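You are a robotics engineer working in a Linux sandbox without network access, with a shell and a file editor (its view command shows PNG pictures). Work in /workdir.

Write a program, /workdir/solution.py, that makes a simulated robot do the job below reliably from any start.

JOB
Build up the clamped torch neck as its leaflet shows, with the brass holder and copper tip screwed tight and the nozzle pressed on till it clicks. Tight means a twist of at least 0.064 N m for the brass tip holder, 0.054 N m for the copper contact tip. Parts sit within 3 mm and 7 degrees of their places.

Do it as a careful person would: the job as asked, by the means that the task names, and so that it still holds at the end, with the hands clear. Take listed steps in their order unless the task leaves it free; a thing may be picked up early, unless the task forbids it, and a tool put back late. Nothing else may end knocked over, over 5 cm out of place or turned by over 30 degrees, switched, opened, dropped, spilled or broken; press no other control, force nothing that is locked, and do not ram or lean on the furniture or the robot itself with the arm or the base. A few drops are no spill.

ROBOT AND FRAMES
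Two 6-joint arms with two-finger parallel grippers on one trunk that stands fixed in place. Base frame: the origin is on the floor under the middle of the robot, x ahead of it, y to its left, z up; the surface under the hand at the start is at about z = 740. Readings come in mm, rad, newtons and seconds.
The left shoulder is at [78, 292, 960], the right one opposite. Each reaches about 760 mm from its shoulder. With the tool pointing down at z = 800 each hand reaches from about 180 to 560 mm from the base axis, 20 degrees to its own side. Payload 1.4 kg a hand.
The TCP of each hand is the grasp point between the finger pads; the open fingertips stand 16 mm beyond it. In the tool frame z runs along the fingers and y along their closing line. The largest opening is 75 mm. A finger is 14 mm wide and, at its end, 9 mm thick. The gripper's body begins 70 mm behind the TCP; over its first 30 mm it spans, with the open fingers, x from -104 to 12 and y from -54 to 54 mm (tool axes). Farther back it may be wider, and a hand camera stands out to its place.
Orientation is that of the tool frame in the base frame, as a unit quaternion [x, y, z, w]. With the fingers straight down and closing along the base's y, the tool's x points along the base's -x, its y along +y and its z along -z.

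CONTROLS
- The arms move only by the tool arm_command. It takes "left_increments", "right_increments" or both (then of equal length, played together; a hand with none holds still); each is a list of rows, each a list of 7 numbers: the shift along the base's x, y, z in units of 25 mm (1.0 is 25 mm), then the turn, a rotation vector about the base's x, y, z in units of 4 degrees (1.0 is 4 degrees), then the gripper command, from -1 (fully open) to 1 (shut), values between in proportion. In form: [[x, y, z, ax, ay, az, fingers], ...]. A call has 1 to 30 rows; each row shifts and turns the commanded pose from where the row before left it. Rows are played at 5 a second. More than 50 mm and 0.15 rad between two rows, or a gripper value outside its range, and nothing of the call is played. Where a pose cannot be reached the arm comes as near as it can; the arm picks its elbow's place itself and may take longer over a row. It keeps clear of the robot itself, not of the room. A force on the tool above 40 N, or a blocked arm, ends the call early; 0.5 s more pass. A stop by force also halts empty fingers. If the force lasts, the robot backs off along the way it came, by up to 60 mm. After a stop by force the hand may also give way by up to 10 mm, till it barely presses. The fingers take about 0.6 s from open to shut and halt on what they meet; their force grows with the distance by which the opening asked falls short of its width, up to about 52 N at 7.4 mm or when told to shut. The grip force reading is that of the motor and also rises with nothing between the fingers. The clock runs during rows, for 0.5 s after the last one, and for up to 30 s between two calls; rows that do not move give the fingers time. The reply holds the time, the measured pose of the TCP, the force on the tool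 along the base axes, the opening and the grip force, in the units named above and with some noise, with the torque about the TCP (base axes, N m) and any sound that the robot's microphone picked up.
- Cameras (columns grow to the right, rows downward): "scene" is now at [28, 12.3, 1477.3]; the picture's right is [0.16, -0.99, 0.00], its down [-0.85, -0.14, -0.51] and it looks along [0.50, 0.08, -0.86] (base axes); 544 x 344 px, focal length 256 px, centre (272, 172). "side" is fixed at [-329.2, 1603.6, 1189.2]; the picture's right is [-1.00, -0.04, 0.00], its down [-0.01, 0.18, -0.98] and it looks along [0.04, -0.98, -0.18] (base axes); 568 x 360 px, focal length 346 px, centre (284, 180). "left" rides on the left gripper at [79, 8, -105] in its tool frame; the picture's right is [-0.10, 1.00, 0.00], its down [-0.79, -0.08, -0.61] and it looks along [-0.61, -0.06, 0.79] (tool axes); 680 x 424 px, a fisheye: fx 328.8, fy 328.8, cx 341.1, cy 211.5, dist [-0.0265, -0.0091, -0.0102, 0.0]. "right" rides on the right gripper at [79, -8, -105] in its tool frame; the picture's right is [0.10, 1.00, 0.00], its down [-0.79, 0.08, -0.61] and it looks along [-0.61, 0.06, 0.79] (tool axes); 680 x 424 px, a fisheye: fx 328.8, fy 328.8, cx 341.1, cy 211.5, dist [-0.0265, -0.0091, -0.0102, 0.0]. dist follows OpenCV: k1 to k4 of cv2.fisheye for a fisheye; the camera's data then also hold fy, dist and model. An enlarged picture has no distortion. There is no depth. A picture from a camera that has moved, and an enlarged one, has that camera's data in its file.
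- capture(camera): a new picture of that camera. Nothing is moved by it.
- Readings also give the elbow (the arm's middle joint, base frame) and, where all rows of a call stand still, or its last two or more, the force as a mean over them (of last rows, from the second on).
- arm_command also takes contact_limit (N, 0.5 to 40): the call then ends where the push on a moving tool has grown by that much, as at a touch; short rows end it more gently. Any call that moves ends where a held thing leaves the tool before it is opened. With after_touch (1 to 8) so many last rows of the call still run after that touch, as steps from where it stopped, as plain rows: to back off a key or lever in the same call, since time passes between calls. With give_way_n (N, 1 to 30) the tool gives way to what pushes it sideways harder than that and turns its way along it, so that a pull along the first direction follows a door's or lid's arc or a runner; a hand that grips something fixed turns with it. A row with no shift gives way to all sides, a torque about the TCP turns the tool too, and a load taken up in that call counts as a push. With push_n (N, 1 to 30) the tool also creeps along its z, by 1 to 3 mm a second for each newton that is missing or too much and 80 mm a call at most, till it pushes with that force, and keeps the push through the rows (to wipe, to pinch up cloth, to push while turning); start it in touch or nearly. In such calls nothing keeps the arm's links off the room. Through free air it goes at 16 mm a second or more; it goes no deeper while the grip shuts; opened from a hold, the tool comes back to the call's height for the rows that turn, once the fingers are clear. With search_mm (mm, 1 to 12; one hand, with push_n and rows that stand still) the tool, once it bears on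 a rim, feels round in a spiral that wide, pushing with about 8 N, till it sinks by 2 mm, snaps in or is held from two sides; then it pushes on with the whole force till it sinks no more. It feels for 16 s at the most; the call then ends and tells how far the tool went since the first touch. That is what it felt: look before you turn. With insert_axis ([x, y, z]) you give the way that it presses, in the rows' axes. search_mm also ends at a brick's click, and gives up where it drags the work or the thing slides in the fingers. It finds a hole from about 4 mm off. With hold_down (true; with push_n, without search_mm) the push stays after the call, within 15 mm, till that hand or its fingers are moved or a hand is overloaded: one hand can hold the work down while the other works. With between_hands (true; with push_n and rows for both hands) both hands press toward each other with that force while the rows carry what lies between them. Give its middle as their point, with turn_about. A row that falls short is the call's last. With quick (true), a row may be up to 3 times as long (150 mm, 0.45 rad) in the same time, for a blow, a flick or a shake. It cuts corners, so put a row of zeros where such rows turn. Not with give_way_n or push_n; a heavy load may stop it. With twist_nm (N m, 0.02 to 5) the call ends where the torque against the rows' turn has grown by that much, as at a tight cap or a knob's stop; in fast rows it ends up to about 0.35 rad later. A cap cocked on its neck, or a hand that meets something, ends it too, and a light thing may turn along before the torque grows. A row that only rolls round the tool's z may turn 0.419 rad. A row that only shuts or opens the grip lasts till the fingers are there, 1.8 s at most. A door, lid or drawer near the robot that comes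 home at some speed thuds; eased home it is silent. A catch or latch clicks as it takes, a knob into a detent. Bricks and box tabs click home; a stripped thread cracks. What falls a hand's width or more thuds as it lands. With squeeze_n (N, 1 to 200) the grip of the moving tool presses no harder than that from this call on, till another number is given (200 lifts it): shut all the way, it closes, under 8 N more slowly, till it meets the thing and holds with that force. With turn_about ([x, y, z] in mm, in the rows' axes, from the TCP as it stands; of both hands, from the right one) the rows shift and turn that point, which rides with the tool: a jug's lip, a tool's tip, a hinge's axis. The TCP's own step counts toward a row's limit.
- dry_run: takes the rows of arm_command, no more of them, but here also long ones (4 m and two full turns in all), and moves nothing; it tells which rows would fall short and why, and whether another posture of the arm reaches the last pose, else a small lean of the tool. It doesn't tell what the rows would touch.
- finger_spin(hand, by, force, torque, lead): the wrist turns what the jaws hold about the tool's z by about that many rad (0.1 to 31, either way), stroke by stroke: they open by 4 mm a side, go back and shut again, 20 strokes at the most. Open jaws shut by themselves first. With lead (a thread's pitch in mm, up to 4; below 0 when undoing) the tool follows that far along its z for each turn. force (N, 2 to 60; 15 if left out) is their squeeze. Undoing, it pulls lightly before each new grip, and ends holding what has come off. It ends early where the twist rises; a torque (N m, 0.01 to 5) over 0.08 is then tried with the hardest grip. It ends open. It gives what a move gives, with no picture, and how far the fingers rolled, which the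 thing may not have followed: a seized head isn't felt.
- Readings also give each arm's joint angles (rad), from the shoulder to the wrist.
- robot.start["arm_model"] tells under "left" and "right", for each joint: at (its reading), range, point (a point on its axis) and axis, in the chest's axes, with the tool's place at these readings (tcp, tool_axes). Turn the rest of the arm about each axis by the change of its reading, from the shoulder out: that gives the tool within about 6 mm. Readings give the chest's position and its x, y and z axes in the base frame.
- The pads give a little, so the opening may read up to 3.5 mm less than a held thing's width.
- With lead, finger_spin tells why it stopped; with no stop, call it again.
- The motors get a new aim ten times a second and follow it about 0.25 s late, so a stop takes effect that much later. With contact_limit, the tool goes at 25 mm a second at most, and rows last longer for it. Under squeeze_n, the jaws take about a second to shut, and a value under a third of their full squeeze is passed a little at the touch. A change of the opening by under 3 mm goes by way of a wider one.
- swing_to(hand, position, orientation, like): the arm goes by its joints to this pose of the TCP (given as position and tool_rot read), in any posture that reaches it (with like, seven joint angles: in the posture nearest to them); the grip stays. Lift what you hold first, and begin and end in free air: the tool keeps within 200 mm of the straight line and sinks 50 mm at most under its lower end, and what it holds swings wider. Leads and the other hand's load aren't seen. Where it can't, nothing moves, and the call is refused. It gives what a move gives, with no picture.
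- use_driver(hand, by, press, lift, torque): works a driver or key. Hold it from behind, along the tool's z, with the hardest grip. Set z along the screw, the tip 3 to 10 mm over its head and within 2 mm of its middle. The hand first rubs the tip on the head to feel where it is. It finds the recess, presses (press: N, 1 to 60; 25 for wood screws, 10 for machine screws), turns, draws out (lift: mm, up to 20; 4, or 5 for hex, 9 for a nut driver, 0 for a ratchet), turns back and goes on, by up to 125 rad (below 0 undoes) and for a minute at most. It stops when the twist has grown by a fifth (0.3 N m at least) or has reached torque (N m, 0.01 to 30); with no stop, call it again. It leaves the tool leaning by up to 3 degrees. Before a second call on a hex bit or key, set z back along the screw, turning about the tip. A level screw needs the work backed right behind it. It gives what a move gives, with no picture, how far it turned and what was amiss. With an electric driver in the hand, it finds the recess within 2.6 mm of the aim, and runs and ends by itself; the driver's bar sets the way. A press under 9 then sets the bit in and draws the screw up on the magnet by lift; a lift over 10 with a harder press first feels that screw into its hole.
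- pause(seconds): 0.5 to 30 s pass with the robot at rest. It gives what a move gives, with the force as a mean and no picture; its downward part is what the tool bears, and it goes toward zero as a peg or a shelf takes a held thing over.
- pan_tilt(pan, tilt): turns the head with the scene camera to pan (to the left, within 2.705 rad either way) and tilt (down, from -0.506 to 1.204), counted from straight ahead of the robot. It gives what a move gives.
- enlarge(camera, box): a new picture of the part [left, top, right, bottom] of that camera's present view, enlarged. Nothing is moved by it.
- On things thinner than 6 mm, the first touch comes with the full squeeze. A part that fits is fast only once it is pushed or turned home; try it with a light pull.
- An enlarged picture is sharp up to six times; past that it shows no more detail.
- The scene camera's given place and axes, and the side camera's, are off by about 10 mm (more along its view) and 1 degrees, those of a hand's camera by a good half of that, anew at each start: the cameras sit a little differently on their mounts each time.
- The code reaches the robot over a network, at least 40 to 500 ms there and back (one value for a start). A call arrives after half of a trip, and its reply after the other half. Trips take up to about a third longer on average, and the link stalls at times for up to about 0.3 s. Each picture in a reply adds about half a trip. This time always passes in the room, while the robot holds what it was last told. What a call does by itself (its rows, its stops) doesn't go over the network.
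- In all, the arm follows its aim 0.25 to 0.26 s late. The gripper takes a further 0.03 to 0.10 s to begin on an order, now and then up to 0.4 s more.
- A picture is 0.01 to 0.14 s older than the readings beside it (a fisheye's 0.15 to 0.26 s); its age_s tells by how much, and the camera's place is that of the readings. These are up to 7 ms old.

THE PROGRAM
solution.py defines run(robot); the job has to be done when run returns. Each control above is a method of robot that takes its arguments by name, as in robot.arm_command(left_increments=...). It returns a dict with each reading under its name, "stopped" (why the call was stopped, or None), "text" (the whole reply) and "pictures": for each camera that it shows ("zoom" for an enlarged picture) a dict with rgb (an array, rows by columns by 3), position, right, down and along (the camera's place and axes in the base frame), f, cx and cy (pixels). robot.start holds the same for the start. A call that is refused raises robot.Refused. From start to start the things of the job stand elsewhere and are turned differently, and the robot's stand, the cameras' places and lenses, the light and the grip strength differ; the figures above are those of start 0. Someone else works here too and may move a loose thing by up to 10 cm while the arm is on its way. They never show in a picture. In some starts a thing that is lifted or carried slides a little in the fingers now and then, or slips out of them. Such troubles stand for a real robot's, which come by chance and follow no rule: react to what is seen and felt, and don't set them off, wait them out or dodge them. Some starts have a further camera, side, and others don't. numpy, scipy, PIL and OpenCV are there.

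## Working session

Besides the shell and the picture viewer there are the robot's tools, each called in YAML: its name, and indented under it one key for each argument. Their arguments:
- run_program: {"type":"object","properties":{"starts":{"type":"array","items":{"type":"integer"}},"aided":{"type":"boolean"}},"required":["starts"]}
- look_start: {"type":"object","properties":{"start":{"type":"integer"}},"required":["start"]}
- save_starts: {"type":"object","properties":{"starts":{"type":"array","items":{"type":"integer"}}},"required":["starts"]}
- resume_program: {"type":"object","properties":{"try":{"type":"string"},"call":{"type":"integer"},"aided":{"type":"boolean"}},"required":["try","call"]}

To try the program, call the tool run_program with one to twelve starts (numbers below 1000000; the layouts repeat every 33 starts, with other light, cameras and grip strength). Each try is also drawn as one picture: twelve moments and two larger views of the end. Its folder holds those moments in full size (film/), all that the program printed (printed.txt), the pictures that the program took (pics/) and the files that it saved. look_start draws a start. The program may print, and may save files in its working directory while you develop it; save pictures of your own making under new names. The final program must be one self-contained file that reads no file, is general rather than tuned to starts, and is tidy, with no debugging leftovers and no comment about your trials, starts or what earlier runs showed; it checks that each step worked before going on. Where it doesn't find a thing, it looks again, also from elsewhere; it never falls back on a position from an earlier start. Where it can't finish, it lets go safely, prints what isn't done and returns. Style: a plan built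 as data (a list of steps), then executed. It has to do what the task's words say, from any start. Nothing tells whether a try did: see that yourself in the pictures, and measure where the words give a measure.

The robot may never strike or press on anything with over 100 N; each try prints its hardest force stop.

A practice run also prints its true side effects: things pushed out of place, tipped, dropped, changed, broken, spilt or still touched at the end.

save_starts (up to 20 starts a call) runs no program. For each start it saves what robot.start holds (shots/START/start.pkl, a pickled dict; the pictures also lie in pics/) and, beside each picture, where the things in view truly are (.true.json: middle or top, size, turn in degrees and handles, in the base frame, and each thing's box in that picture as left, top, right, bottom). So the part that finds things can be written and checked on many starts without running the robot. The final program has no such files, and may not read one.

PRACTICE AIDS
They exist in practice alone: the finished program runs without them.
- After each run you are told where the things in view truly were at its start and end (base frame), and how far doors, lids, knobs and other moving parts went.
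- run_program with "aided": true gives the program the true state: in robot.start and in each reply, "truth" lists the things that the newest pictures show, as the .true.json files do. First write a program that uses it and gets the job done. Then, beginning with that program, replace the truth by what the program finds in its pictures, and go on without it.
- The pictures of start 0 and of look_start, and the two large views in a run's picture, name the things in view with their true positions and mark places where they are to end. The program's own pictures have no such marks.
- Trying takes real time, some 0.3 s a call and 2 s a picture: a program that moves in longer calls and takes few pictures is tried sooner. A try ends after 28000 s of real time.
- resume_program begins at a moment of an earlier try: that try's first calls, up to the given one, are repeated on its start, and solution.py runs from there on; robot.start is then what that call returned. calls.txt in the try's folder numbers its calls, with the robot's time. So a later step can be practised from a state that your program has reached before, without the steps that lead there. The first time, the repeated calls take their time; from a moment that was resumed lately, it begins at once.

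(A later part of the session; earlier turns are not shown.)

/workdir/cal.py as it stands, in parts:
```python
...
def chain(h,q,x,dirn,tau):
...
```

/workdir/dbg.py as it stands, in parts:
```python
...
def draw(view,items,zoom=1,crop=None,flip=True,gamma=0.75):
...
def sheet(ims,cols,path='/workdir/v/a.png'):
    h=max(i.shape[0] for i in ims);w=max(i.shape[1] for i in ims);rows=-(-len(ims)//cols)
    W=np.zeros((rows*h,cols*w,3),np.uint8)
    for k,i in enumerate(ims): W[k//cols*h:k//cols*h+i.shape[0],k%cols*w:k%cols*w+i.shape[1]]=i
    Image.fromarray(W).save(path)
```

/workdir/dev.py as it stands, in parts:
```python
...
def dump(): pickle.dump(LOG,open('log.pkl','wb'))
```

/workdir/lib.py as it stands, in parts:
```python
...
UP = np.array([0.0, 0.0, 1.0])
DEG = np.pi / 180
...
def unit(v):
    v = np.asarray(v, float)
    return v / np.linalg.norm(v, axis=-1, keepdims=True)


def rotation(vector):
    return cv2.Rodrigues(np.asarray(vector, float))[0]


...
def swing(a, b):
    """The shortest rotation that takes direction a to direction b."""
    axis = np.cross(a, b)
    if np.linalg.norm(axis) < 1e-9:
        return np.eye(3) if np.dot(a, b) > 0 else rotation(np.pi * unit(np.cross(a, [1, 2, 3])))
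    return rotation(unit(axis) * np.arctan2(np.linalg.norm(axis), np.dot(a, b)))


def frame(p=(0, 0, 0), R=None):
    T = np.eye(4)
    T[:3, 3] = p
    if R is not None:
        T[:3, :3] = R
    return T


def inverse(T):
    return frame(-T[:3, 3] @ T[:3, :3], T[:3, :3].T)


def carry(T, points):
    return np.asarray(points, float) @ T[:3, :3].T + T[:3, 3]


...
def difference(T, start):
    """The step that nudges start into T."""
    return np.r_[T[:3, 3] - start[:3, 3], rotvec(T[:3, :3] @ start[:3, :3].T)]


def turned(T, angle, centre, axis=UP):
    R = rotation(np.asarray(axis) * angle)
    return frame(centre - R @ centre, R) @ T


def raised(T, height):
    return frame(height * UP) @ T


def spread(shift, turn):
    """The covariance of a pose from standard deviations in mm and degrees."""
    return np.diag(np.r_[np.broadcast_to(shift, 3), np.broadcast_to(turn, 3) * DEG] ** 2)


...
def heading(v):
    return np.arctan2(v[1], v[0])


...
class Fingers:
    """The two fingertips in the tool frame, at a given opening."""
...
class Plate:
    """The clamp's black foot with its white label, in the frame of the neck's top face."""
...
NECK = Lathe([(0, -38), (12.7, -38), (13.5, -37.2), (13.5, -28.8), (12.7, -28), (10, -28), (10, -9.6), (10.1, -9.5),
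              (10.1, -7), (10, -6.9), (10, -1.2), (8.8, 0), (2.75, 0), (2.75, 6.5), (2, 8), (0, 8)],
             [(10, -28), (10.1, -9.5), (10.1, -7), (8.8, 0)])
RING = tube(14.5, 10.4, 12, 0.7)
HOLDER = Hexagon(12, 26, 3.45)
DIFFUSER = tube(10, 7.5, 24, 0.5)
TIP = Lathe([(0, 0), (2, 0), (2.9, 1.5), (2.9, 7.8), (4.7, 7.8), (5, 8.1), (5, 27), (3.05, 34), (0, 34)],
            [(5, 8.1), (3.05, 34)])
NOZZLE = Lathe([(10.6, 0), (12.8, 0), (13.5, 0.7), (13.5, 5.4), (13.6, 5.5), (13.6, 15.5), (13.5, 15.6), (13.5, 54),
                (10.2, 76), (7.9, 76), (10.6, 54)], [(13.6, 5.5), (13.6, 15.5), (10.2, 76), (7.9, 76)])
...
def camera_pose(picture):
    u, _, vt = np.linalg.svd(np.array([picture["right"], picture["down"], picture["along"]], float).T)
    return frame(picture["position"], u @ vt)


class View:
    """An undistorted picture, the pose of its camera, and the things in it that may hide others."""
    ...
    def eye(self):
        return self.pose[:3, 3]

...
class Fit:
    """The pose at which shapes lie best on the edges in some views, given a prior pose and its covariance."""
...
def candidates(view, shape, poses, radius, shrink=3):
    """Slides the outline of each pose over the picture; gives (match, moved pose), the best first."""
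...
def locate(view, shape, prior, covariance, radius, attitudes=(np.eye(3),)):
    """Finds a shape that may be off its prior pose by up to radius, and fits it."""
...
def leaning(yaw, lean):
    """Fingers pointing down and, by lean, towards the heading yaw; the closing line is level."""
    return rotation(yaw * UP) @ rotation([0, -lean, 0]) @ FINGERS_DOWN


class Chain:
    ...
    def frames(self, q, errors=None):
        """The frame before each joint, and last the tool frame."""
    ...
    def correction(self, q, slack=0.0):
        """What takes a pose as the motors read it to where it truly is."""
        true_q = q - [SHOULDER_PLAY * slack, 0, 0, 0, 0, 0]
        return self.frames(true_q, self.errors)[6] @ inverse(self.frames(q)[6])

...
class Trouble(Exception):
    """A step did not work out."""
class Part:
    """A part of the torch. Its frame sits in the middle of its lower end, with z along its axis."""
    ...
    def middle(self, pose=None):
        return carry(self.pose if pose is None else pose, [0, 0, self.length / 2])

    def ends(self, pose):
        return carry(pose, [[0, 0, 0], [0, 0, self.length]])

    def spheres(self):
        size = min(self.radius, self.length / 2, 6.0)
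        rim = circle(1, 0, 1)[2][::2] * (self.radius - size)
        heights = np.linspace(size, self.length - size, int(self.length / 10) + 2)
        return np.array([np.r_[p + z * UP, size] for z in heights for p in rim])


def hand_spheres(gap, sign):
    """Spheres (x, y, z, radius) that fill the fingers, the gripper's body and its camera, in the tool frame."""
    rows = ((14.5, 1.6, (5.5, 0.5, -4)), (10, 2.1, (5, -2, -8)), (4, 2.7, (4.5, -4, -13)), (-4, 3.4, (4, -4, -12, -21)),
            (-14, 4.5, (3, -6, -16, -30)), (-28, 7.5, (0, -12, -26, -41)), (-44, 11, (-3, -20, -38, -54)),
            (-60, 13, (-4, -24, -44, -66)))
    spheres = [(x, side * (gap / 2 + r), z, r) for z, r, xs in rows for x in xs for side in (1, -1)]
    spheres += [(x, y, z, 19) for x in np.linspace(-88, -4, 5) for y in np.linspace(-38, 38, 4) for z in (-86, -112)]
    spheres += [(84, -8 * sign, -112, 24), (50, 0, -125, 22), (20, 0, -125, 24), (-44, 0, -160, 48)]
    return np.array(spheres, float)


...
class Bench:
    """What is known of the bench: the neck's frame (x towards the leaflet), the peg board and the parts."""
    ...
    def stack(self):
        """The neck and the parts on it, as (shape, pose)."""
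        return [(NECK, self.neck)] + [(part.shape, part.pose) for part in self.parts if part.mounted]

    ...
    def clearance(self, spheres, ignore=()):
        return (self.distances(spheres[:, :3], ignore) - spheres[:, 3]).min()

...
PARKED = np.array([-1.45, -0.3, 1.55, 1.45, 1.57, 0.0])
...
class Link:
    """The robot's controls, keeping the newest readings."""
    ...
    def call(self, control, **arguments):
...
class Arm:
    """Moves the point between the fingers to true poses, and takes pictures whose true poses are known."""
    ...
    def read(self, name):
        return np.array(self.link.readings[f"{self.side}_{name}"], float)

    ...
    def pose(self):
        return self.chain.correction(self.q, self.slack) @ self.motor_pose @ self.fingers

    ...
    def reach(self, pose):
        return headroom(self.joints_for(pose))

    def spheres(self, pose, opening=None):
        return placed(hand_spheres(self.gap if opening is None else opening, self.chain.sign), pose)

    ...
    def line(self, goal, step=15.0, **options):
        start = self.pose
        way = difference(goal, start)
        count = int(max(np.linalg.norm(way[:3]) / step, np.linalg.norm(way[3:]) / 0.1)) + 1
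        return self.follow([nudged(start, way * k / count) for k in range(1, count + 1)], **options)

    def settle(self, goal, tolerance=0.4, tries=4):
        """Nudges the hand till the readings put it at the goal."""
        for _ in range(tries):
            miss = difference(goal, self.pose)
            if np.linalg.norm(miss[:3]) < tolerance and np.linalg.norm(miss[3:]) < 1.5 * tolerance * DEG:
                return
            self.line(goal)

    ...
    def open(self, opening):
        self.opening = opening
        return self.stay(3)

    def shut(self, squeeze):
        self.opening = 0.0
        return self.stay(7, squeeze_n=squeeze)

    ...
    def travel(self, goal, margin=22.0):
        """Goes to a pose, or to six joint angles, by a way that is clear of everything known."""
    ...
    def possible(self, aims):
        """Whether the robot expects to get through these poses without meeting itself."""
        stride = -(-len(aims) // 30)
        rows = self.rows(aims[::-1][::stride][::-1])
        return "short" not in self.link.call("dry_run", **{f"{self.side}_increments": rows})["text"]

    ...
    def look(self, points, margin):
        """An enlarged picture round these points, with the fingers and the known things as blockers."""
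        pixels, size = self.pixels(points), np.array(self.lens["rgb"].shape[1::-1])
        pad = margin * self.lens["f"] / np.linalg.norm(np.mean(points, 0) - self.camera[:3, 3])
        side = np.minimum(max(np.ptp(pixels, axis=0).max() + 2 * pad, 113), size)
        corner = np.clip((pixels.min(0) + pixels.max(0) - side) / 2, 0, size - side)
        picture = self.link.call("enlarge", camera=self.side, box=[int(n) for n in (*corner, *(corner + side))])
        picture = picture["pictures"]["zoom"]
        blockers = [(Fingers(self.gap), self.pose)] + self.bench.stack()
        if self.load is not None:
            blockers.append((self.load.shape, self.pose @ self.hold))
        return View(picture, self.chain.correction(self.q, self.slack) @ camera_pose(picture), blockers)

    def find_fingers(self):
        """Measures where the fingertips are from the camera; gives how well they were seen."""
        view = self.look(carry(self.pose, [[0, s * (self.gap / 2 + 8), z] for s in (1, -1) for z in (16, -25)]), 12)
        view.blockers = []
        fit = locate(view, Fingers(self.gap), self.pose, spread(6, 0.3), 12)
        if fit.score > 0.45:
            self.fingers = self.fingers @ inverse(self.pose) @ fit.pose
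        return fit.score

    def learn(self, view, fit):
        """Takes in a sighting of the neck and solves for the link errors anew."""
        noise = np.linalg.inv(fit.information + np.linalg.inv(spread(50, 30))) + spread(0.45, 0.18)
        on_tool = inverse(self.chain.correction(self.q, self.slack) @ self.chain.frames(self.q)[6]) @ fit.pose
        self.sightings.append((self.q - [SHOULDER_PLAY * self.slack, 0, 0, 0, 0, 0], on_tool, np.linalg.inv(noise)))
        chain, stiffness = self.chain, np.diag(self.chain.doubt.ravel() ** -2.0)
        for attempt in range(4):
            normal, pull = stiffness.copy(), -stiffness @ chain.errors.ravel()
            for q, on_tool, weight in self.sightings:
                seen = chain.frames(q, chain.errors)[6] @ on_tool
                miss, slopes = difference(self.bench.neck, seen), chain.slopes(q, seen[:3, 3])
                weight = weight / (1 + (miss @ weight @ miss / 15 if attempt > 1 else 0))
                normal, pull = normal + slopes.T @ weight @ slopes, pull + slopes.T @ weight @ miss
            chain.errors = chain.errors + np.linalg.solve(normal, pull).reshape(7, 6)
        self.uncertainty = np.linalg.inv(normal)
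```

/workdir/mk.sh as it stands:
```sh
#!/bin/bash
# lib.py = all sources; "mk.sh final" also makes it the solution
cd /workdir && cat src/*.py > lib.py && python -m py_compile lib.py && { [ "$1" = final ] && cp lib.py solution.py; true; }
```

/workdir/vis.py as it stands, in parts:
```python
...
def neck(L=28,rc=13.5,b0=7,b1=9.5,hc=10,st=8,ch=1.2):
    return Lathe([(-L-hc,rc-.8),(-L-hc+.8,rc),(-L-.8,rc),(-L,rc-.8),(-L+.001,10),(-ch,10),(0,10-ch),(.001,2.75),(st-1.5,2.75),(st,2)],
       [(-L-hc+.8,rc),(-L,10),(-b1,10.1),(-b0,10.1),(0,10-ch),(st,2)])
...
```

View /workdir/v/a.png

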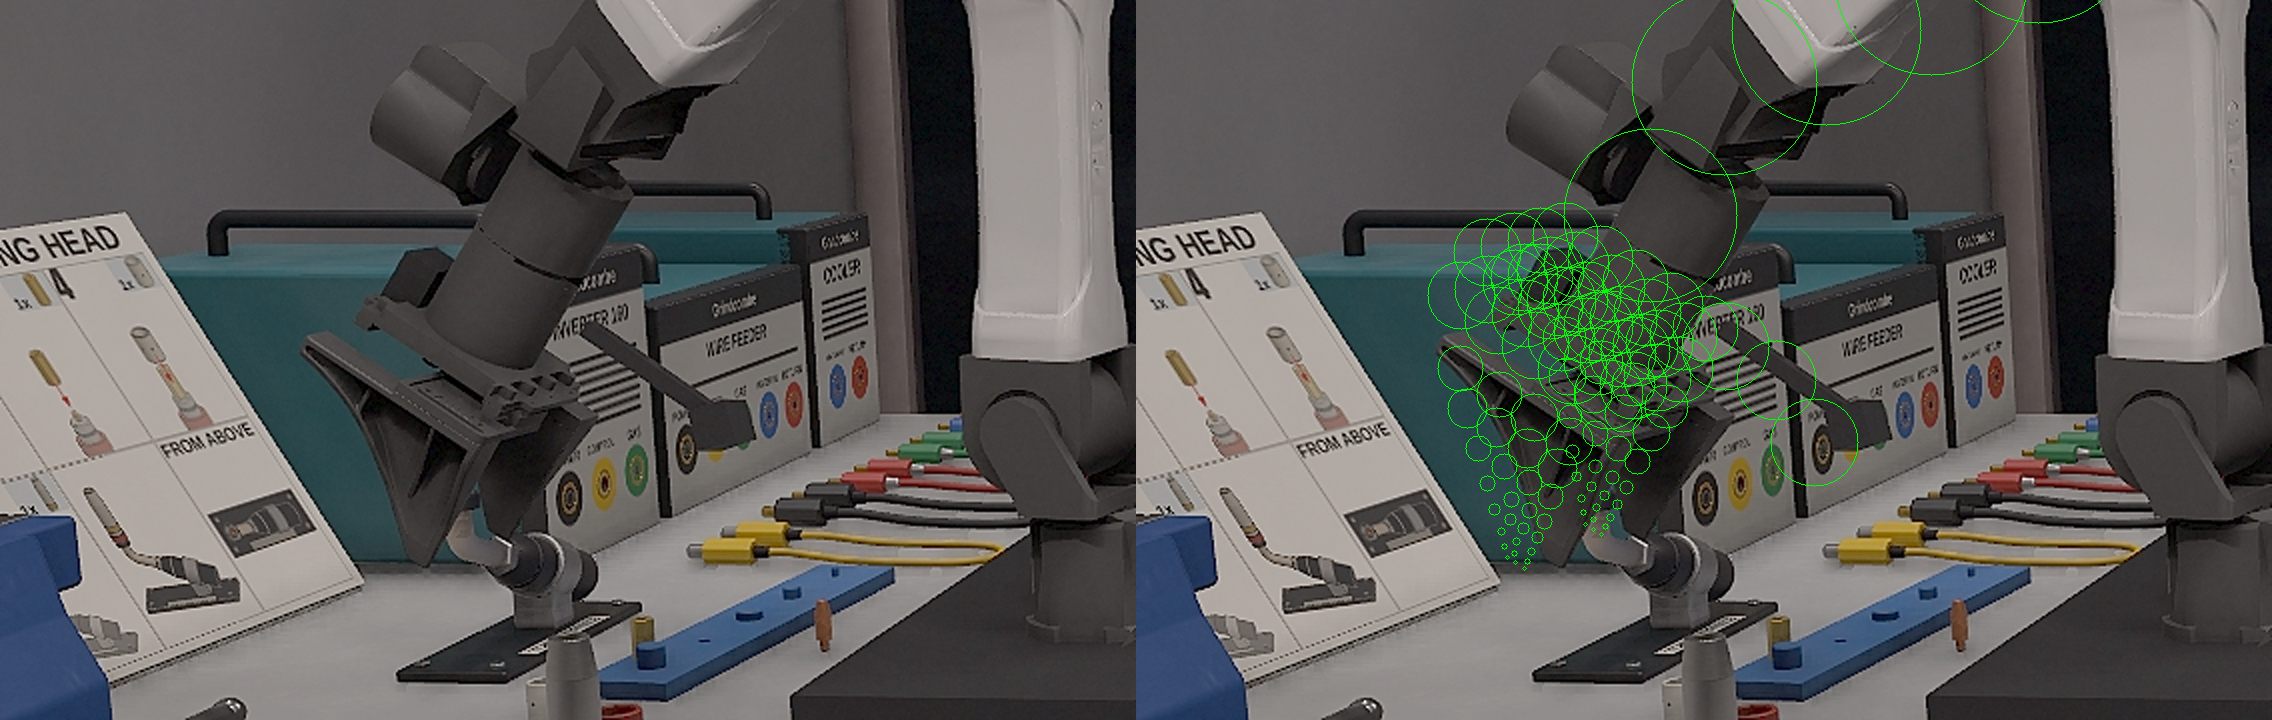

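```bash
cd /workdir && python - <<'EOF'
import re
s=open('src/f_arm.py').read()
s=s.replace('''        picture = self.link.call("enlarge", camera=self.side, box=[int(n) for n in (*corner, *(corner + side))])
        picture = picture["pictures"]["zoom"]
        blockers = [(Fingers(self.gap), self.pose)] + self.bench.stack()
        if self.load is not None:
            blockers.append((self.load.shape, self.pose @ self.hold))
        return View(picture, self.chain.correction(self.q, self.slack) @ camera_pose(picture), blockers)
''','''        box = [int(n) for n in (*corner, *(corner + side))]
        picture = self.link.call("enlarge", camera=self.side, box=box)["pictures"]["zoom"]
        view = View(picture, self.chain.correction(self.q, self.slack) @ camera_pose(picture), self.bench.stack())
        view.hand = view.pose @ inverse(self.mount) @ self.fingers
        view.blockers.append((Fingers(self.gap), view.hand))
        if self.load is not None:
            view.blockers.append((self.load.shape, view.hand @ self.hold))
        return view
''')
s=s.replace('''locate(view, Fingers(self.gap), self.pose, spread(6, 0.3), 12)''','''locate(view, Fingers(self.gap), view.hand, spread(6, 0.3), 12)''')
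s=s.replace('''self.fingers @ inverse(self.pose) @ fit.pose''','''self.fingers @ inverse(view.hand) @ fit.pose''')
s=s.replace('''inverse(self.chain.correction(self.q, self.slack) @ self.chain.frames(self.q)[6]) @ fit.pose''','''self.mount @ inverse(view.pose) @ fit.pose''')
s=s.replace('''        return "short" not in self.link.call("dry_run", **{f"{self.side}_increments": rows})["text"]''','''        return "fall short" not in self.link.call("dry_run", **{f"{self.side}_increments": rows})["text"]''')
open('src/f_arm.py','w').write(s)
s=open('src/e_bench.py').read()
s=s.replace("(-60, 13, (-4, -24, -44, -66)))","(-60, 13, (-4, -24, -44, -66, -88)))")
open('src/e_bench.py','w').write(s)
EOF
cat > src/g_calibrate.py <<'EOF'


# ---------------------------------------------------------------- learning an arm's errors from looks at the neck

def outward(arm, point):
    return heading(point - arm.chain.shoulder)


def facing(point, yaw, lean, back):
    """A hand pose whose camera sees the point between the fingertips, this far beyond them."""
    R = leaning(yaw, lean)
    return frame(point - back * R @ unit([-79, 0, 105]), R)


def sight_neck(arm, with_plate):
    """Looks at the neck and learns from it; gives whether it was seen."""
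    bench = arm.bench
    doubt = spread(30, 4)
    if arm.sightings:
        slopes = arm.chain.slopes(arm.q, bench.neck[:3, 3])
        doubt = 4 * slopes @ arm.uncertainty @ slopes.T + spread(1, 0.4)
    radius = min(55.0, 3 + 1.5 * np.sqrt(np.diag(doubt)[:3].max()))
    close = arm.look(carry(bench.neck, [[0, 0, 8], [0, 0, -38]]), radius + 8)
    close.blockers = [blocker for blocker in close.blockers if blocker[0] is not NECK]
    fit = locate(close, NECK, bench.neck, doubt, radius)
    if fit.score < 0.5:
        return False
    if with_plate:
        wide = arm.look(carry(fit.pose, Plate.CENTRE + [[0, 95, 0], [0, -95, 0]]), 50)
        wide.blockers = [blocker for blocker in wide.blockers if blocker[0] is not NECK]
        attitudes = [frame(fit.pose[:3, 3], rotation(a * DEG * UP) @ fit.pose[:3, :3]) for a in (-4, -2, 0, 2, 4)]
        starts = [frame(fit.pose[:3, 3], swing(T[:3, :3] @ Plate.CENTRE, carry(moved, Plate.CENTRE) - T[:3, 3]) @ T[:3, :3])
                  for T in attitudes for _, moved in candidates(wide, Plate(), [T], 14, 2)]
        pairs = [(close, NECK), (wide, Plate())]
        both = max((Fit(pairs, bench.neck, doubt, start) for start in starts), key=lambda both: both.score)
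        if Fit(pairs[1:], both.pose, spread(0.05, 0.02), reaches=(2,)).score > 0.45:
            fit = both
    arm.learn(close, fit)
    return True


def calibrate(arm, near):
    """Looks at the neck from several sides: from afar, and with near also from the postures of the work."""
    top = arm.bench.neck[:3, 3]
    radial = outward(arm, top)
    looks = [(0, 15, 130, True), (35, 10, 110, True), (-35, 10, 110, True), (0, 30, 80, True)]
    if near:
        looks += [(30, 40, 30, False), (-30, 40, 30, False), (-55, 55, 30, False), (0, 50, 30, False), (55, 55, 30, False)]
    for turn, lean, back, with_plate in looks:
        aim = top + (0 if with_plate else 40) * UP
        poses = [facing(aim, radial + turn * DEG, lean * DEG, back + extra) for extra in (0, 25, 50, 90, 140, 200)]
        poses = [pose for pose in poses if arm.reach(pose) > 0.08]
        if poses and (with_plate or len(arm.sightings) >= 2):
            arm.travel(poses[0])
            sight_neck(arm, with_plate)
    if len(arm.sightings) < 3:
        raise Trouble(f"the {arm.side} hand's camera does not find the neck")
EOF
./mk.sh
cat >> dbg.py <<'EOF'
import lib,os,copy
NAMES={'ring':'insulator ring','holder':'brass tip holder','diffuser':'gas diffuser','tip':'copper contact tip','nozzle':'conical nozzle'}
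def mkparts():
    return [Part('insulator ring',RING,29,12,True,-28,(0,12)),Part('brass tip holder',HOLDER,12,26,True,0,(0,26)),Part('gas diffuser',DIFFUSER,20,24,True,0,(0,24)),Part('copper contact tip',TIP,10,34,False,18,(8,27)),Part('conical nozzle',NOZZLE,27,76,False,-16,(0,54))]
def truth(link,name):
    return next((t for t in link.readings.get('truth',[]) if t['name']==name),None)
def from_truth(link,bench):
    for p in bench.parts:
        t=truth(link,p.name)
        if t and not p.mounted: p.pose=frame([*t['centre'][:2],t['foot_top_z'][0]],rotation(UP*t['yaw']*DEG))
    t=truth(link,'blue peg board')
    if t: bench.board=frame([*t['centre'][:2],740],rotation(UP*t['yaw']*DEG))
def save(name,link,*objs):
    r=link.robot;link.robot=None
    ids={id(getattr(lib,n)):n for n in('NECK','RING','HOLDER','DIFFUSER','TIP','NOZZLE')}
    class P(pickle.Pickler):
        def persistent_id(s,o): return ids.get(id(o))
    P(open(name,'wb')).dump((link,)+objs);link.robot=r
    print('SAVED',name,'time',link.readings['time'])
def load(name,robot):
    class U(pickle.Unpickler):
        def persistent_load(s,n): return getattr(lib,n)
    o=U(open(name,'rb')).load();o[0].robot=robot
    if robot is not None: o[0].readings.update({k:v for k,v in robot.start.items() if k!='pictures'})
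    return o
def show(T): return f"{T[:3,3]} z{np.degrees(T[:2,2])} yaw {np.degrees(heading(T[:3,0])):.1f}"
def dd(a,b): return difference(a,b)*[1,1,1,57.3,57.3,57.3]
EOF
cat > solution.py <<'EOF'
import sys; sys.path.insert(0,'/workdir')
from dbg import *
def run(robot):
    link=Link(robot);bench=Bench(mkparts());bench.neck=frame([558,-25,885]);from_truth(link,bench)
    A=Arm(link,'right',bench);B=Arm(link,'left',bench)
    B.travel(PARKED)
    ims=[];learn=Arm.learn
    def spy(self,view,fit):
        print('sight',dd(fit.pose,bench.neck),fit.score,fit.count);ims.append(draw(view,[(NECK,fit.pose)]));learn(self,view,fit)
    Arm.learn=spy
    calibrate(A,True)
    Arm.learn=learn
    print(A.chain.errors*[1,1,1,57.3,57.3,57.3])
    print(A.find_fingers(),dd(A.fingers,frame()))
    A.open(40);print(A.find_fingers(),dd(A.fingers,frame()))
    sheet(ims,5,'cal.png')
    save('s1.pkl',link,bench,A,B)
EOF
```

```text
(no output)
```

run_program:
  starts: [0]
  aided: true

```text
start 0: the program ran to its end; ended at 44 s after 29 calls; force stops 0; side effects: none; picture: runs/010_start0/film.png
truly, at the start (base frame, mm): insulator ring middle [408.0, 93.0, 746.0], turned -136.0 degrees; gas diffuser middle [459.0, 75.0, 752.0], turned -45.0 degrees; brass tip holder middle [443.0, -22.0, 765.0], turned -133.0 degrees; copper contact tip middle [357.0, -93.0, 757.0], turned 73.0 degrees; conical nozzle middle [393.0, 172.0, 778.0], turned 147.0 degrees; yellow control lead middle [407.0, -370.0, 745.0]; blue peg board middle [421.0, -129.0, 753.0], turned -94.0 degrees; yellow plug middle [523.0, -340.0, 749.0], turned -90.0 degrees; black power lead middle [408.0, -505.0, 746.0]; yellow plug middle [523.0, -400.0, 749.0], turned -90.0 degrees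; black plug middle [523.0, -475.0, 751.0], turned -90.0 degrees; black plug middle [523.0, -535.0, 751.0], turned -90.0 degrees
truly, at the end (base frame, mm): insulator ring middle [408.0, 93.0, 746.0], turned -136.0 degrees; gas diffuser middle [459.0, 75.0, 752.0], turned -45.0 degrees; brass tip holder middle [443.0, -22.0, 765.0], turned -133.0 degrees; copper contact tip middle [357.0, -93.0, 757.0], turned 73.0 degrees; conical nozzle middle [393.0, 172.0, 778.0], turned 147.0 degrees; blue peg board middle [421.0, -129.0, 753.0], turned -94.0 degrees; leaflet middle [849.0, -36.0, 873.0], turned -92.0 degrees; yellow plug middle [523.0, -340.0, 749.0], turned -90.0 degrees; yellow plug middle [523.0, -400.0, 749.0], turned -90.0 degrees; yellow control lead middle [407.0, -370.0, 745.0]
sight [ -1.59  -3.04 -20.57  -2.92   3.6    1.87] 0.8799291203500275 850
sight [ 4.23  3.05  1.78  0.32 -0.26  0.09] 0.7460141693286936 812
sight [ 0.08  1.76  0.63  1.24 -0.69 -0.27] 0.8127345401336713 506
sight [ 3.33 -0.18  2.31  0.2  -1.48  0.16] 0.7828714298781895 504
sight [ 1.31  0.23 -0.29  0.29 -0.88  0.2 ] 0.6717530786386552 492
sight [ 0.92 -0.45 -0.7   0.07 -0.09 -0.13] 0.6533289398206327 492
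sight [ 0.58 -1.06  1.32  0.47 -0.41 -0.14] 0.6295038831005974 493
[[-21.86  -7.5    2.06  -0.23   0.13  -0.24]
 [ -1.22   0.03   0.13   0.07   0.04  -0.01]
 [  0.38   0.03   0.08  -0.13  -0.59  -0.05]
 [  2.66   0.03  -1.68   0.06  -3.92  -0.15]
 [  1.45   0.03  -0.64   0.53  -0.09  -0.16]
 [  1.4    2.12   3.02   0.02  -0.13  -1.5 ]
 [  0.32  -2.22   7.73  -0.04   0.47  -0.19]]
0.8228764557080886 [-1.3   3.82  6.6  -0.04 -0.07  0.01]
0.8261727448606727 [-0.66  3.69  6.3  -0.18  0.12  0.  ]
SAVED s1.pkl time 44.2
```

View /workdir/runs/010_start0/cal.png

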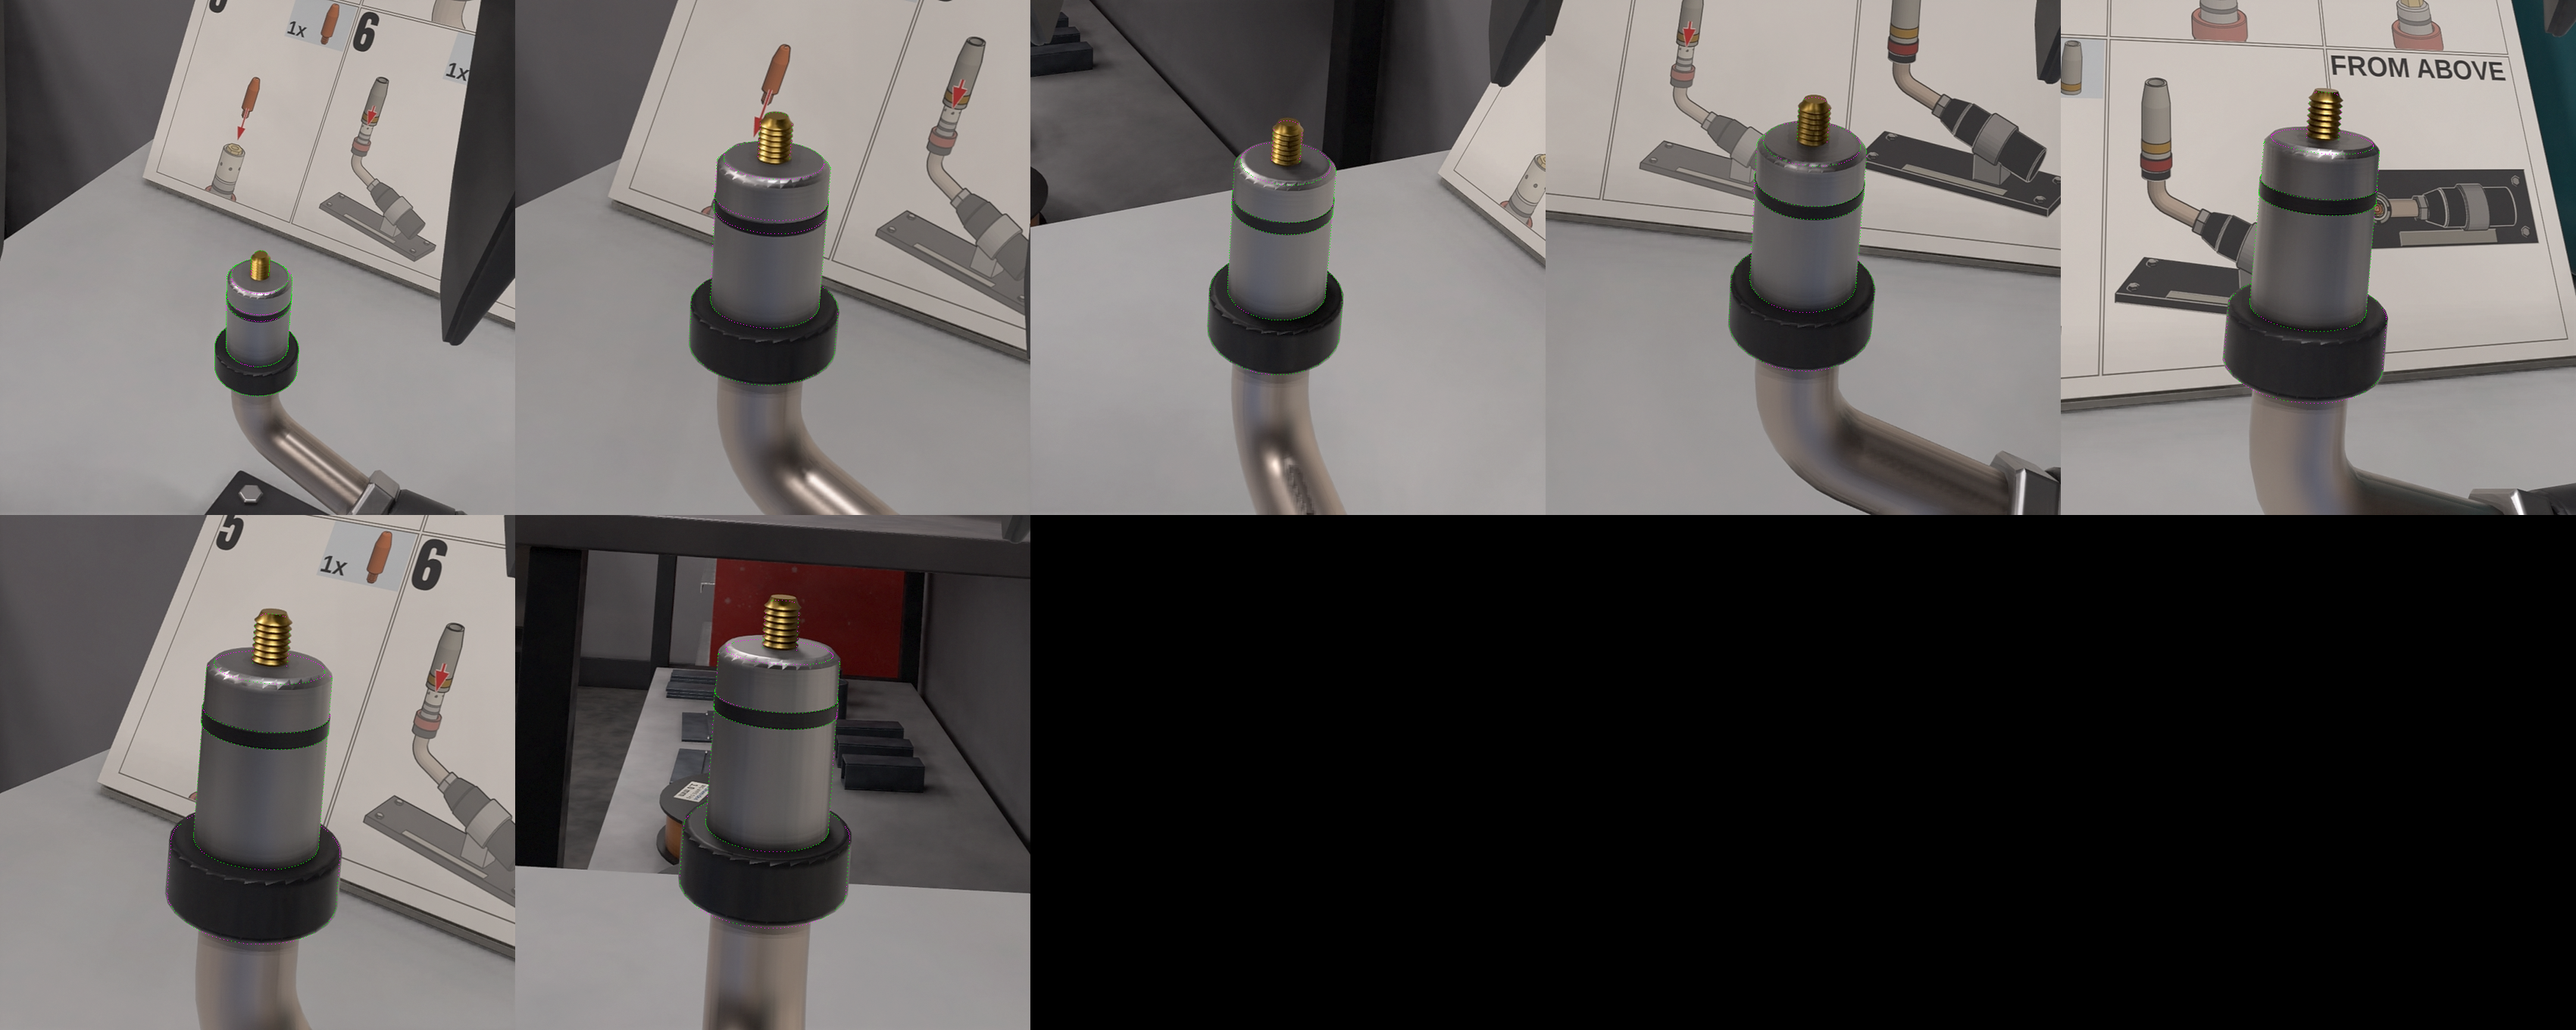

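```bash
cd /workdir && cut -c1-150 runs/010_start0/calls.txt | tail -22; cat > t2.py <<'EOF'
from dbg import *
link,bench,A,B=load('runs/010_start0/s1.pkl',None)
top=bench.neck[:3,3];rad=outward(A,top)
for z in (30,55):
  for lean in (25,30,35,40,45,50,60,70,90):
    ok=[t for t in range(-120,121,5) if A.reach(frame(top+z*UP,leaning(rad+t*DEG,lean*DEG)))>0.05]
    print(z,lean,ok[:1],ok[-1:],round(A.reach(frame(top+z*UP,leaning(rad,lean*DEG))),2))
EOF
python t2.py
```

```text
8 17.4 s dry_run
9 20.0 s arm_command
10 20.1 s enlarge
11 20.7 s enlarge
12 21.7 s dry_run
13 24.2 s arm_command
14 24.3 s enlarge
15 25.0 s dry_run
16 28.1 s arm_command
17 28.2 s enlarge
18 29.0 s dry_run
19 30.9 s arm_command
20 31.0 s enlarge
21 31.7 s dry_run
22 36.2 s arm_command
23 36.3 s enlarge
24 37.0 s dry_run
25 41.7 s arm_command
26 41.8 s enlarge
27 42.5 s enlarge
28 44.2 s arm_command
29 44.3 s enlarge
30 25 [] [] -0.2
30 30 [] [] -0.09
30 35 [-30] [30] 0.19
30 40 [-45] [40] 0.3
30 45 [-50] [50] 0.39
30 50 [-55] [55] 0.47
30 60 [-60] [60] 0.59
30 70 [-65] [65] 0.68
30 90 [-65] [65] 0.45
55 25 [] [] -0.24
55 30 [] [] -0.14
55 35 [-20] [15] 0.12
55 40 [-35] [35] 0.26
55 45 [-45] [45] 0.36
55 50 [-50] [50] 0.44
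55 60 [-60] [60] 0.57
55 70 [-65] [65] 0.66
55 90 [-65] [65] 0.53
```

```bash
cd /workdir
cat > exp.py <<'EOF'
from dbg import *
IMS=[]
def grasp(part,spin,lean,low,beyond=3):
    R=leaning(spin,lean);h=low+16*np.cos(lean)+7*np.sin(lean)
    return frame([-beyond*np.cos(spin),-beyond*np.sin(spin),h],R)
def see(A,part,prior,cov,radius,keep=True):
    v=A.look(part.ends(prior),radius+part.radius+3)
    f=locate(v,part.shape,prior,cov,radius,[rotation(UP*a*DEG) for a in (0,20,-20)] if part.shape is HOLDER and radius>5 else [np.eye(3)])
    if keep: IMS.append(draw(v,[(part.shape,f.pose)]))
    return v,f
def tr(link,part):
    t=truth(link,part.name);return t and (t['centre'],t['yaw'],t['tilt'],t['foot_top_z'])
def see_hold(A,cov=spread(1.5,3)):
    part=A.load;v,f=see(A,part,A.pose@A.hold,cov,3);h=inverse(v.hand)@f.pose
    print('hold change',dd(h,A.hold),'score',round(f.score,2),f.count,'mid',part.middle(f.pose),'tilt',np.degrees(f.pose[:2,2]),'truth',tr(A.link,part));A.hold=h
def pick(A,part,lean,low,squeeze=15):
    b=A.bench;op=part.width+22
    def choose():
        best=None
        for s in np.arange(0,360,60 if part.shape is HOLDER else 10)*DEG+(30*DEG if part.shape is HOLDER else 0):
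            G=grasp(part,s,lean,low);T=part.pose@G
            r=min(A.reach(T),A.reach(raised(T,35)))
            if r<0.05: continue
            c=min(b.clearance(A.spheres(raised(T,z),op)[A.spheres(T,op)[:,2]>part.pose[2,3]+8],[part.shape]) for z in (0,15,35))
            sc=min(c,12)+10*min(r,.4)
            if best is None or sc>best[0]: best=sc,G,c,r
        print('grasp',best[2:],show(part.pose@best[1]));return best[1]
    G=choose();A.opening=op
    A.travel(raised(part.pose@G,35))
    v,f=see(A,part,part.pose,spread(10,[1,1,30]),15);print('seen',dd(f.pose,part.pose),f.score);part.pose=frame(f.pose[:3,3],rotation(UP*heading(f.pose[:3,0])))
    G=choose()
    A.line(raised(part.pose@G,8),10)
    v,f=see(A,part,part.pose,spread(1.5,[.7,.7,3]),3);print('seen',dd(f.pose,part.pose),f.score);part.pose=frame(f.pose[:3,3],rotation(UP*heading(f.pose[:3,0])))
    A.line(part.pose@G,4);print('miss',dd(A.pose,part.pose@G));A.settle(part.pose@G);print('miss',dd(A.pose,part.pose@G))
    A.hold=inverse(A.pose)@part.pose
    r=A.shut(squeeze);print('gap',A.gap,A.read('grasp_force'),A.read('force'),dd(A.pose,part.pose@G))
    A.load=part;part.pose=None;see_hold(A)
    A.line(raised(A.pose,20),8);see_hold(A)
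def above(A,z,turn=0):
    """hand pose with the held part upright on the neck axis, its foot z over the top face"""
    top=A.bench.neck[:3,3];T=frame(top+z*UP)@inverse(A.hold)
    return turned(T,outward(A,top)+turn-heading(-T[:3,1][[1,0]]*[-1,1]),top)
def sight(A):
    b=A.bench;v=A.look(carry(b.neck,[[0,0,8],[0,0,-38]]),10);v.blockers=[x for x in v.blockers if x[0] is not NECK]
    f=locate(v,NECK,b.neck,spread(1.2,.5),4);print('neck',dd(f.pose,b.neck),round(f.score,2),f.count);IMS.append(draw(v,[(NECK,f.pose)]))
    if f.score>.45: A.learn(v,f)
    return f
def st(A,tag=''):
    r=A.link.readings;P=A.pose@A.hold if A.hold is not None else A.pose
    print(tag,'foot',P[:3,3]-A.bench.neck[:3,3],'tilt',np.degrees(P[:2,2]),'yaw %.1f'%np.degrees(heading(P[:3,0])),'F',A.read('force'),'M',A.read('wrist_torque'),'gap',A.gap,A.read('grasp_force'),'|',r['stopped'],[l for l in r['text'].split('\n') if not l.startswith(('time','left','right_','chest','head','right joints','truth'))])
def done(cols=4): sheet(IMS,cols,'ims.png')
EOF
cat > solution.py <<'EOF'
import sys; sys.path.insert(0,'/workdir')
from exp import *
def run(robot):
  try:
    link,bench,A,B=load('/workdir/runs/010_start0/s1.pkl',robot)
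    ring=bench.parts[0]
    pick(A,ring,40*DEG,2.5)
    A.travel(above(A,14));see_hold(A);sight(A)
    A.settle(above(A,3),.3);st(A,'over');sight(A);A.settle(above(A,3),.3);st(A,'over')
    for z in (-1,-5,-12,-20,-26,-28.5):
        A.line(above(A,z),3,contact_limit=6);st(A,z)
    see_hold(A)
    A.open(42);st(A,'open');ring.pose=bench.neck@frame([0,0,-28]);ring.mounted=True;A.load=A.hold=None
    A.line(raised(A.pose,45));v,f=see(A,ring,ring.pose,spread(2,2),4);print(dd(f.pose,ring.pose),f.score,tr(link,ring))
    holder=bench.parts[1]
    pick(A,holder,40*DEG,9)
    A.travel(above(A,16));see_hold(A);sight(A)
    save('s2.pkl',link,bench,A,B)
  finally: done()
EOF
```

```text
(no output)
```

resume_program:
  try: "010_start0"
  call: 29
  aided: true

```text
start 0: the program ran to its end; ended at 111 s after 53 calls; force stops 0; side effects: th holder is still touched; picture: runs/011_start0/film.png
truly, at the start (base frame, mm): insulator ring middle [408.0, 93.0, 746.0], turned -136.0 degrees; gas diffuser middle [459.0, 75.0, 752.0], turned -45.0 degrees; brass tip holder middle [443.0, -22.0, 765.0], turned -133.0 degrees; copper contact tip middle [357.0, -93.0, 757.0], turned 73.0 degrees; conical nozzle middle [393.0, 172.0, 778.0], turned 147.0 degrees; yellow control lead middle [407.0, -370.0, 745.0]; blue peg board middle [421.0, -129.0, 753.0], turned -94.0 degrees; yellow plug middle [523.0, -340.0, 749.0], turned -90.0 degrees; black power lead middle [408.0, -505.0, 746.0]; yellow plug middle [523.0, -400.0, 749.0], turned -90.0 degrees; black plug middle [523.0, -475.0, 751.0], turned -90.0 degrees; black plug middle [523.0, -535.0, 751.0], turned -90.0 degrees
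truly, at the end (base frame, mm): insulator ring middle [556.0, -24.0, 861.0], turned -89.0 degrees; gas diffuser middle [459.0, 75.0, 752.0], turned -45.0 degrees; brass tip holder middle [558.0, -22.0, 905.0], turned -62.0 degrees; copper contact tip middle [357.0, -93.0, 757.0], turned 73.0 degrees; conical nozzle middle [393.0, 172.0, 778.0], turned 147.0 degrees; blue peg board middle [421.0, -129.0, 753.0], turned -94.0 degrees; leaflet middle [849.0, -36.0, 873.0], turned -92.0 degrees; yellow plug middle [523.0, -340.0, 749.0], turned -90.0 degrees; yellow plug middle [523.0, -400.0, 749.0], turned -90.0 degrees; yellow control lead middle [407.0, -370.0, 745.0]
he force on the tool changed by as much as was asked; the commanded pose now lies on the row's line, as far along as the tool got"]
-26 foot [0.03 1.56 0.4 ] tilt [-0.02 -0.14] yaw -100.8 F [2.2 0.9 0.9] M [-0.03  0.01  0.  ] gap 27.6 12.0 | stopped in row 2 (right hand): the force on the tool changed by as much as was asked; the commanded pose now lies on the row's line, as far along as the tool got ["stopped in row 2 (right hand): the force on the tool changed by as much as was asked; the commanded pose now lies on the row's line, as far along as the tool got"]
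-28.5 foot [0.99 1.51 0.56] tilt [-0.31 -0.23] yaw -100.6 F [3.3 1.1 1.7] M [-0.04  0.06 -0.01] gap 27.6 12.3 | stopped in row 3 (right hand): the force on the tool changed by as much as was asked; the commanded pose now lies on the row's line, as far along as the tool got ["stopped in row 3 (right hand): the force on the tool changed by as much as was asked; the commanded pose now lies on the row's line, as far along as the tool got"]
hold change [ 0.15  0.13 -1.86 -0.36  3.84  0.26] score 0.42 368 mid [558.4  -23.5  892.98] tilt [3.19 1.25] truth ([560.0, -22.0, 888.0], -104.0, 6, [880.0, 896.0])
open foot [-0.65  0.82  2.14] tilt [3.41 1.27] yaw -100.6 F [-2.7 -1.3 -0.2] M [-0.02 -0.01  0.02] gap 41.9 0.0 | None []
[-2.66 -0.45 -2.58  0.78 -0.36 -0.  ] 0.21186300754606213 ([559.0, -21.0, 883.0], -95.0, 38, [866.0, 900.0])
grasp (np.float64(9.513248079208347), np.float64(0.35514973142905804)) [440.81 -19.95 777.76] z[ 26.94 -25.12] yaw 137.0
seen [-4.24  1.97  0.64  0.5   0.77  0.71] 0.8539981987352074
grasp (np.float64(8.187245261440395), np.float64(0.3669515170165244)) [436.54 -18.01 778.39] z[ 27.24 -24.78] yaw 137.7
seen [ 0.44  0.36 -0.69  0.23  0.54  0.04] 0.7515504053157537
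miss [-0.37  0.2  -0.43 -0.01 -0.    0.18]
miss [-0.2  -0.46 -0.65 -0.18  0.13 -0.06]
gap 11.6 9.2 [-0.6  0.4 -0.2] [0.27 0.14 0.25 0.11 0.   0.06]
hold change [ 0.06 -0.64  1.2   0.16  0.42 -0.57] score 0.66 210 mid [439.37 -19.76 765.1 ] tilt [ 0.55 -0.26] truth ([443.0, -22.0, 765.0], -133.0, 0, [752.0, 778.0])
hold change [-0.1   0.01  0.14  0.24  0.16  0.3 ] score 0.86 209 mid [439.   -20.76 782.83] tilt [ 0.89 -0.18] truth ([443.0, -23.0, 782.0], -133.0, 0, [769.0, 795.0])
hold change [ 2.59  0.29  1.61 -1.77  2.64 -0.6 ] score 0.45 223 mid [561.29 -21.44 921.11] tilt [ 1.43 -0.69] truth ([558.0, -22.0, 905.0], -62.0, 35, [891.0, 920.0])
neck [-1.24 -0.01  0.21 -0.07  0.18  0.  ] 0.61 383
SAVED s2.pkl time 110.2
```

```bash
cd /workdir && cut -c1-230 runs/011_start0/printed.txt | head -24; python -c "
from PIL import Image
im=Image.open('runs/011_start0/ims.png');im.resize((im.width*2//3,im.height*2//3),Image.LANCZOS).save('v/a.png')"
```

```text
grasp (np.float64(6.281841878087016), np.float64(0.4029580081523433)) [405.02  93.31 759.26] z[36.63 -3.85] yaw 174.0
seen [-2.67  1.74  3.14  0.31  0.49  0.01] 0.8381374722838137
grasp (np.float64(9.417653700837514), np.float64(0.401037570413449)) [402.34  95.05 762.39] z[36.63 -3.84] yaw 174.0
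seen [-1.07  0.94  0.11  0.29  0.55 -0.  ] 0.7690750718055416
miss [-0.25  0.69  0.96  0.09 -0.23 -0.13]
miss [-0.13 -0.18 -0.22 -0.23 -0.   -0.08]
gap 27.9 13.4 [0.6 0.  0.3] [-0.25 -0.62 -0.95 -0.13 -0.02  0.03]
hold change [ 0.17 -0.24 -1.53 -0.24  0.58  0.08] score 0.79 373 mid [403.24  95.57 749.99] tilt [ 0.56 -0.45] truth ([408.0, 92.0, 746.0], -136.0, 0, [740.0, 752.0])
hold change [-0.04  0.08 -0.01  0.   -0.03 -0.11] score 0.82 373 mid [403.54  95.37 768.94] tilt [ 0.6  -0.29] truth ([408.0, 93.0, 765.0], -136.0, 0, [759.0, 771.0])
hold change [ 0.   -0.07  0.07  0.02  0.09 -0.2 ] score 0.82 372 mid [557.59 -25.16 907.19] tilt [0.11 0.4 ] truth ([557.0, -23.0, 903.0], -101.0, 0, [897.0, 909.0])
neck [ 0.63 -0.02  0.52  0.22 -0.14  0.  ] 0.57 502
over foot [ 0.63 -0.54  2.65] tilt [-0.31 -0.09] yaw -100.9 F [4.7 3.  1.9] M [-0.03  0.1  -0.01] gap 27.8 13.2 | None []
neck [ 0.2   0.83  0.96  0.06 -0.08 -0.  ] 0.66 384
over foot [0.25 0.29 2.62] tilt [0.11 0.18] yaw -100.5 F [-1.5 -1.2 -0.4] M [0.02 0.   0.02] gap 27.8 13.2 | None []
-1 foot [-0.29  0.89  3.27] tilt [ 0.2  -0.15] yaw -100.7 F [3.3 1.5 0.2] M [-0.03  0.08  0.01] gap 27.8 13.6 | stopped in row 2 (right hand): the force on the tool changed by as much as was asked; the commanded pose now lies on t
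-5 foot [2.24 1.24 0.38] tilt [-0.54 -0.64] yaw -100.9 F [-3.  -1.2  0. ] M [ 0.   -0.05  0.  ] gap 27.6 12.9 | stopped in row 3 (right hand): the force on the tool changed by as much as was asked; the commanded pose now lies on t
-12 foot [2.18 1.94 2.41] tilt [-0.57 -0.5 ] yaw -100.8 F [-2.9 -1.  -1.2] M [ 0.04 -0.03 -0.02] gap 27.6 12.3 | stopped in row 2 (right hand): the force on the tool changed by as much as was asked; the commanded pose now lies on 
-20 foot [1.01 0.62 0.51] tilt [-0.14 -0.29] yaw -100.9 F [-0.5  0.3 -0.3] M [0.05 0.01 0.02] gap 27.6 12.5 | stopped in row 2 (right hand): the force on the tool changed by as much as was asked; the commanded pose now lies on the
-26 foot [0.03 1.56 0.4 ] tilt [-0.02 -0.14] yaw -100.8 F [2.2 0.9 0.9] M [-0.03  0.01  0.  ] gap 27.6 12.0 | stopped in row 2 (right hand): the force on the tool changed by as much as was asked; the commanded pose now lies on the
-28.5 foot [0.99 1.51 0.56] tilt [-0.31 -0.23] yaw -100.6 F [3.3 1.1 1.7] M [-0.04  0.06 -0.01] gap 27.6 12.3 | stopped in row 3 (right hand): the force on the tool changed by as much as was asked; the commanded pose now lies on t
hold change [ 0.15  0.13 -1.86 -0.36  3.84  0.26] score 0.42 368 mid [558.4  -23.5  892.98] tilt [3.19 1.25] truth ([560.0, -22.0, 888.0], -104.0, 6, [880.0, 896.0])
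open foot [-0.65  0.82  2.14] tilt [3.41 1.27] yaw -100.6 F [-2.7 -1.3 -0.2] M [-0.02 -0.01  0.02] gap 41.9 0.0 | None []
[-2.66 -0.45 -2.58  0.78 -0.36 -0.  ] 0.21186300754606213 ([559.0, -21.0, 883.0], -95.0, 38, [866.0, 900.0])
grasp (np.float64(9.513248079208347), np.float64(0.35514973142905804)) [440.81 -19.95 777.76] z[ 26.94 -25.12] yaw 137.0
```

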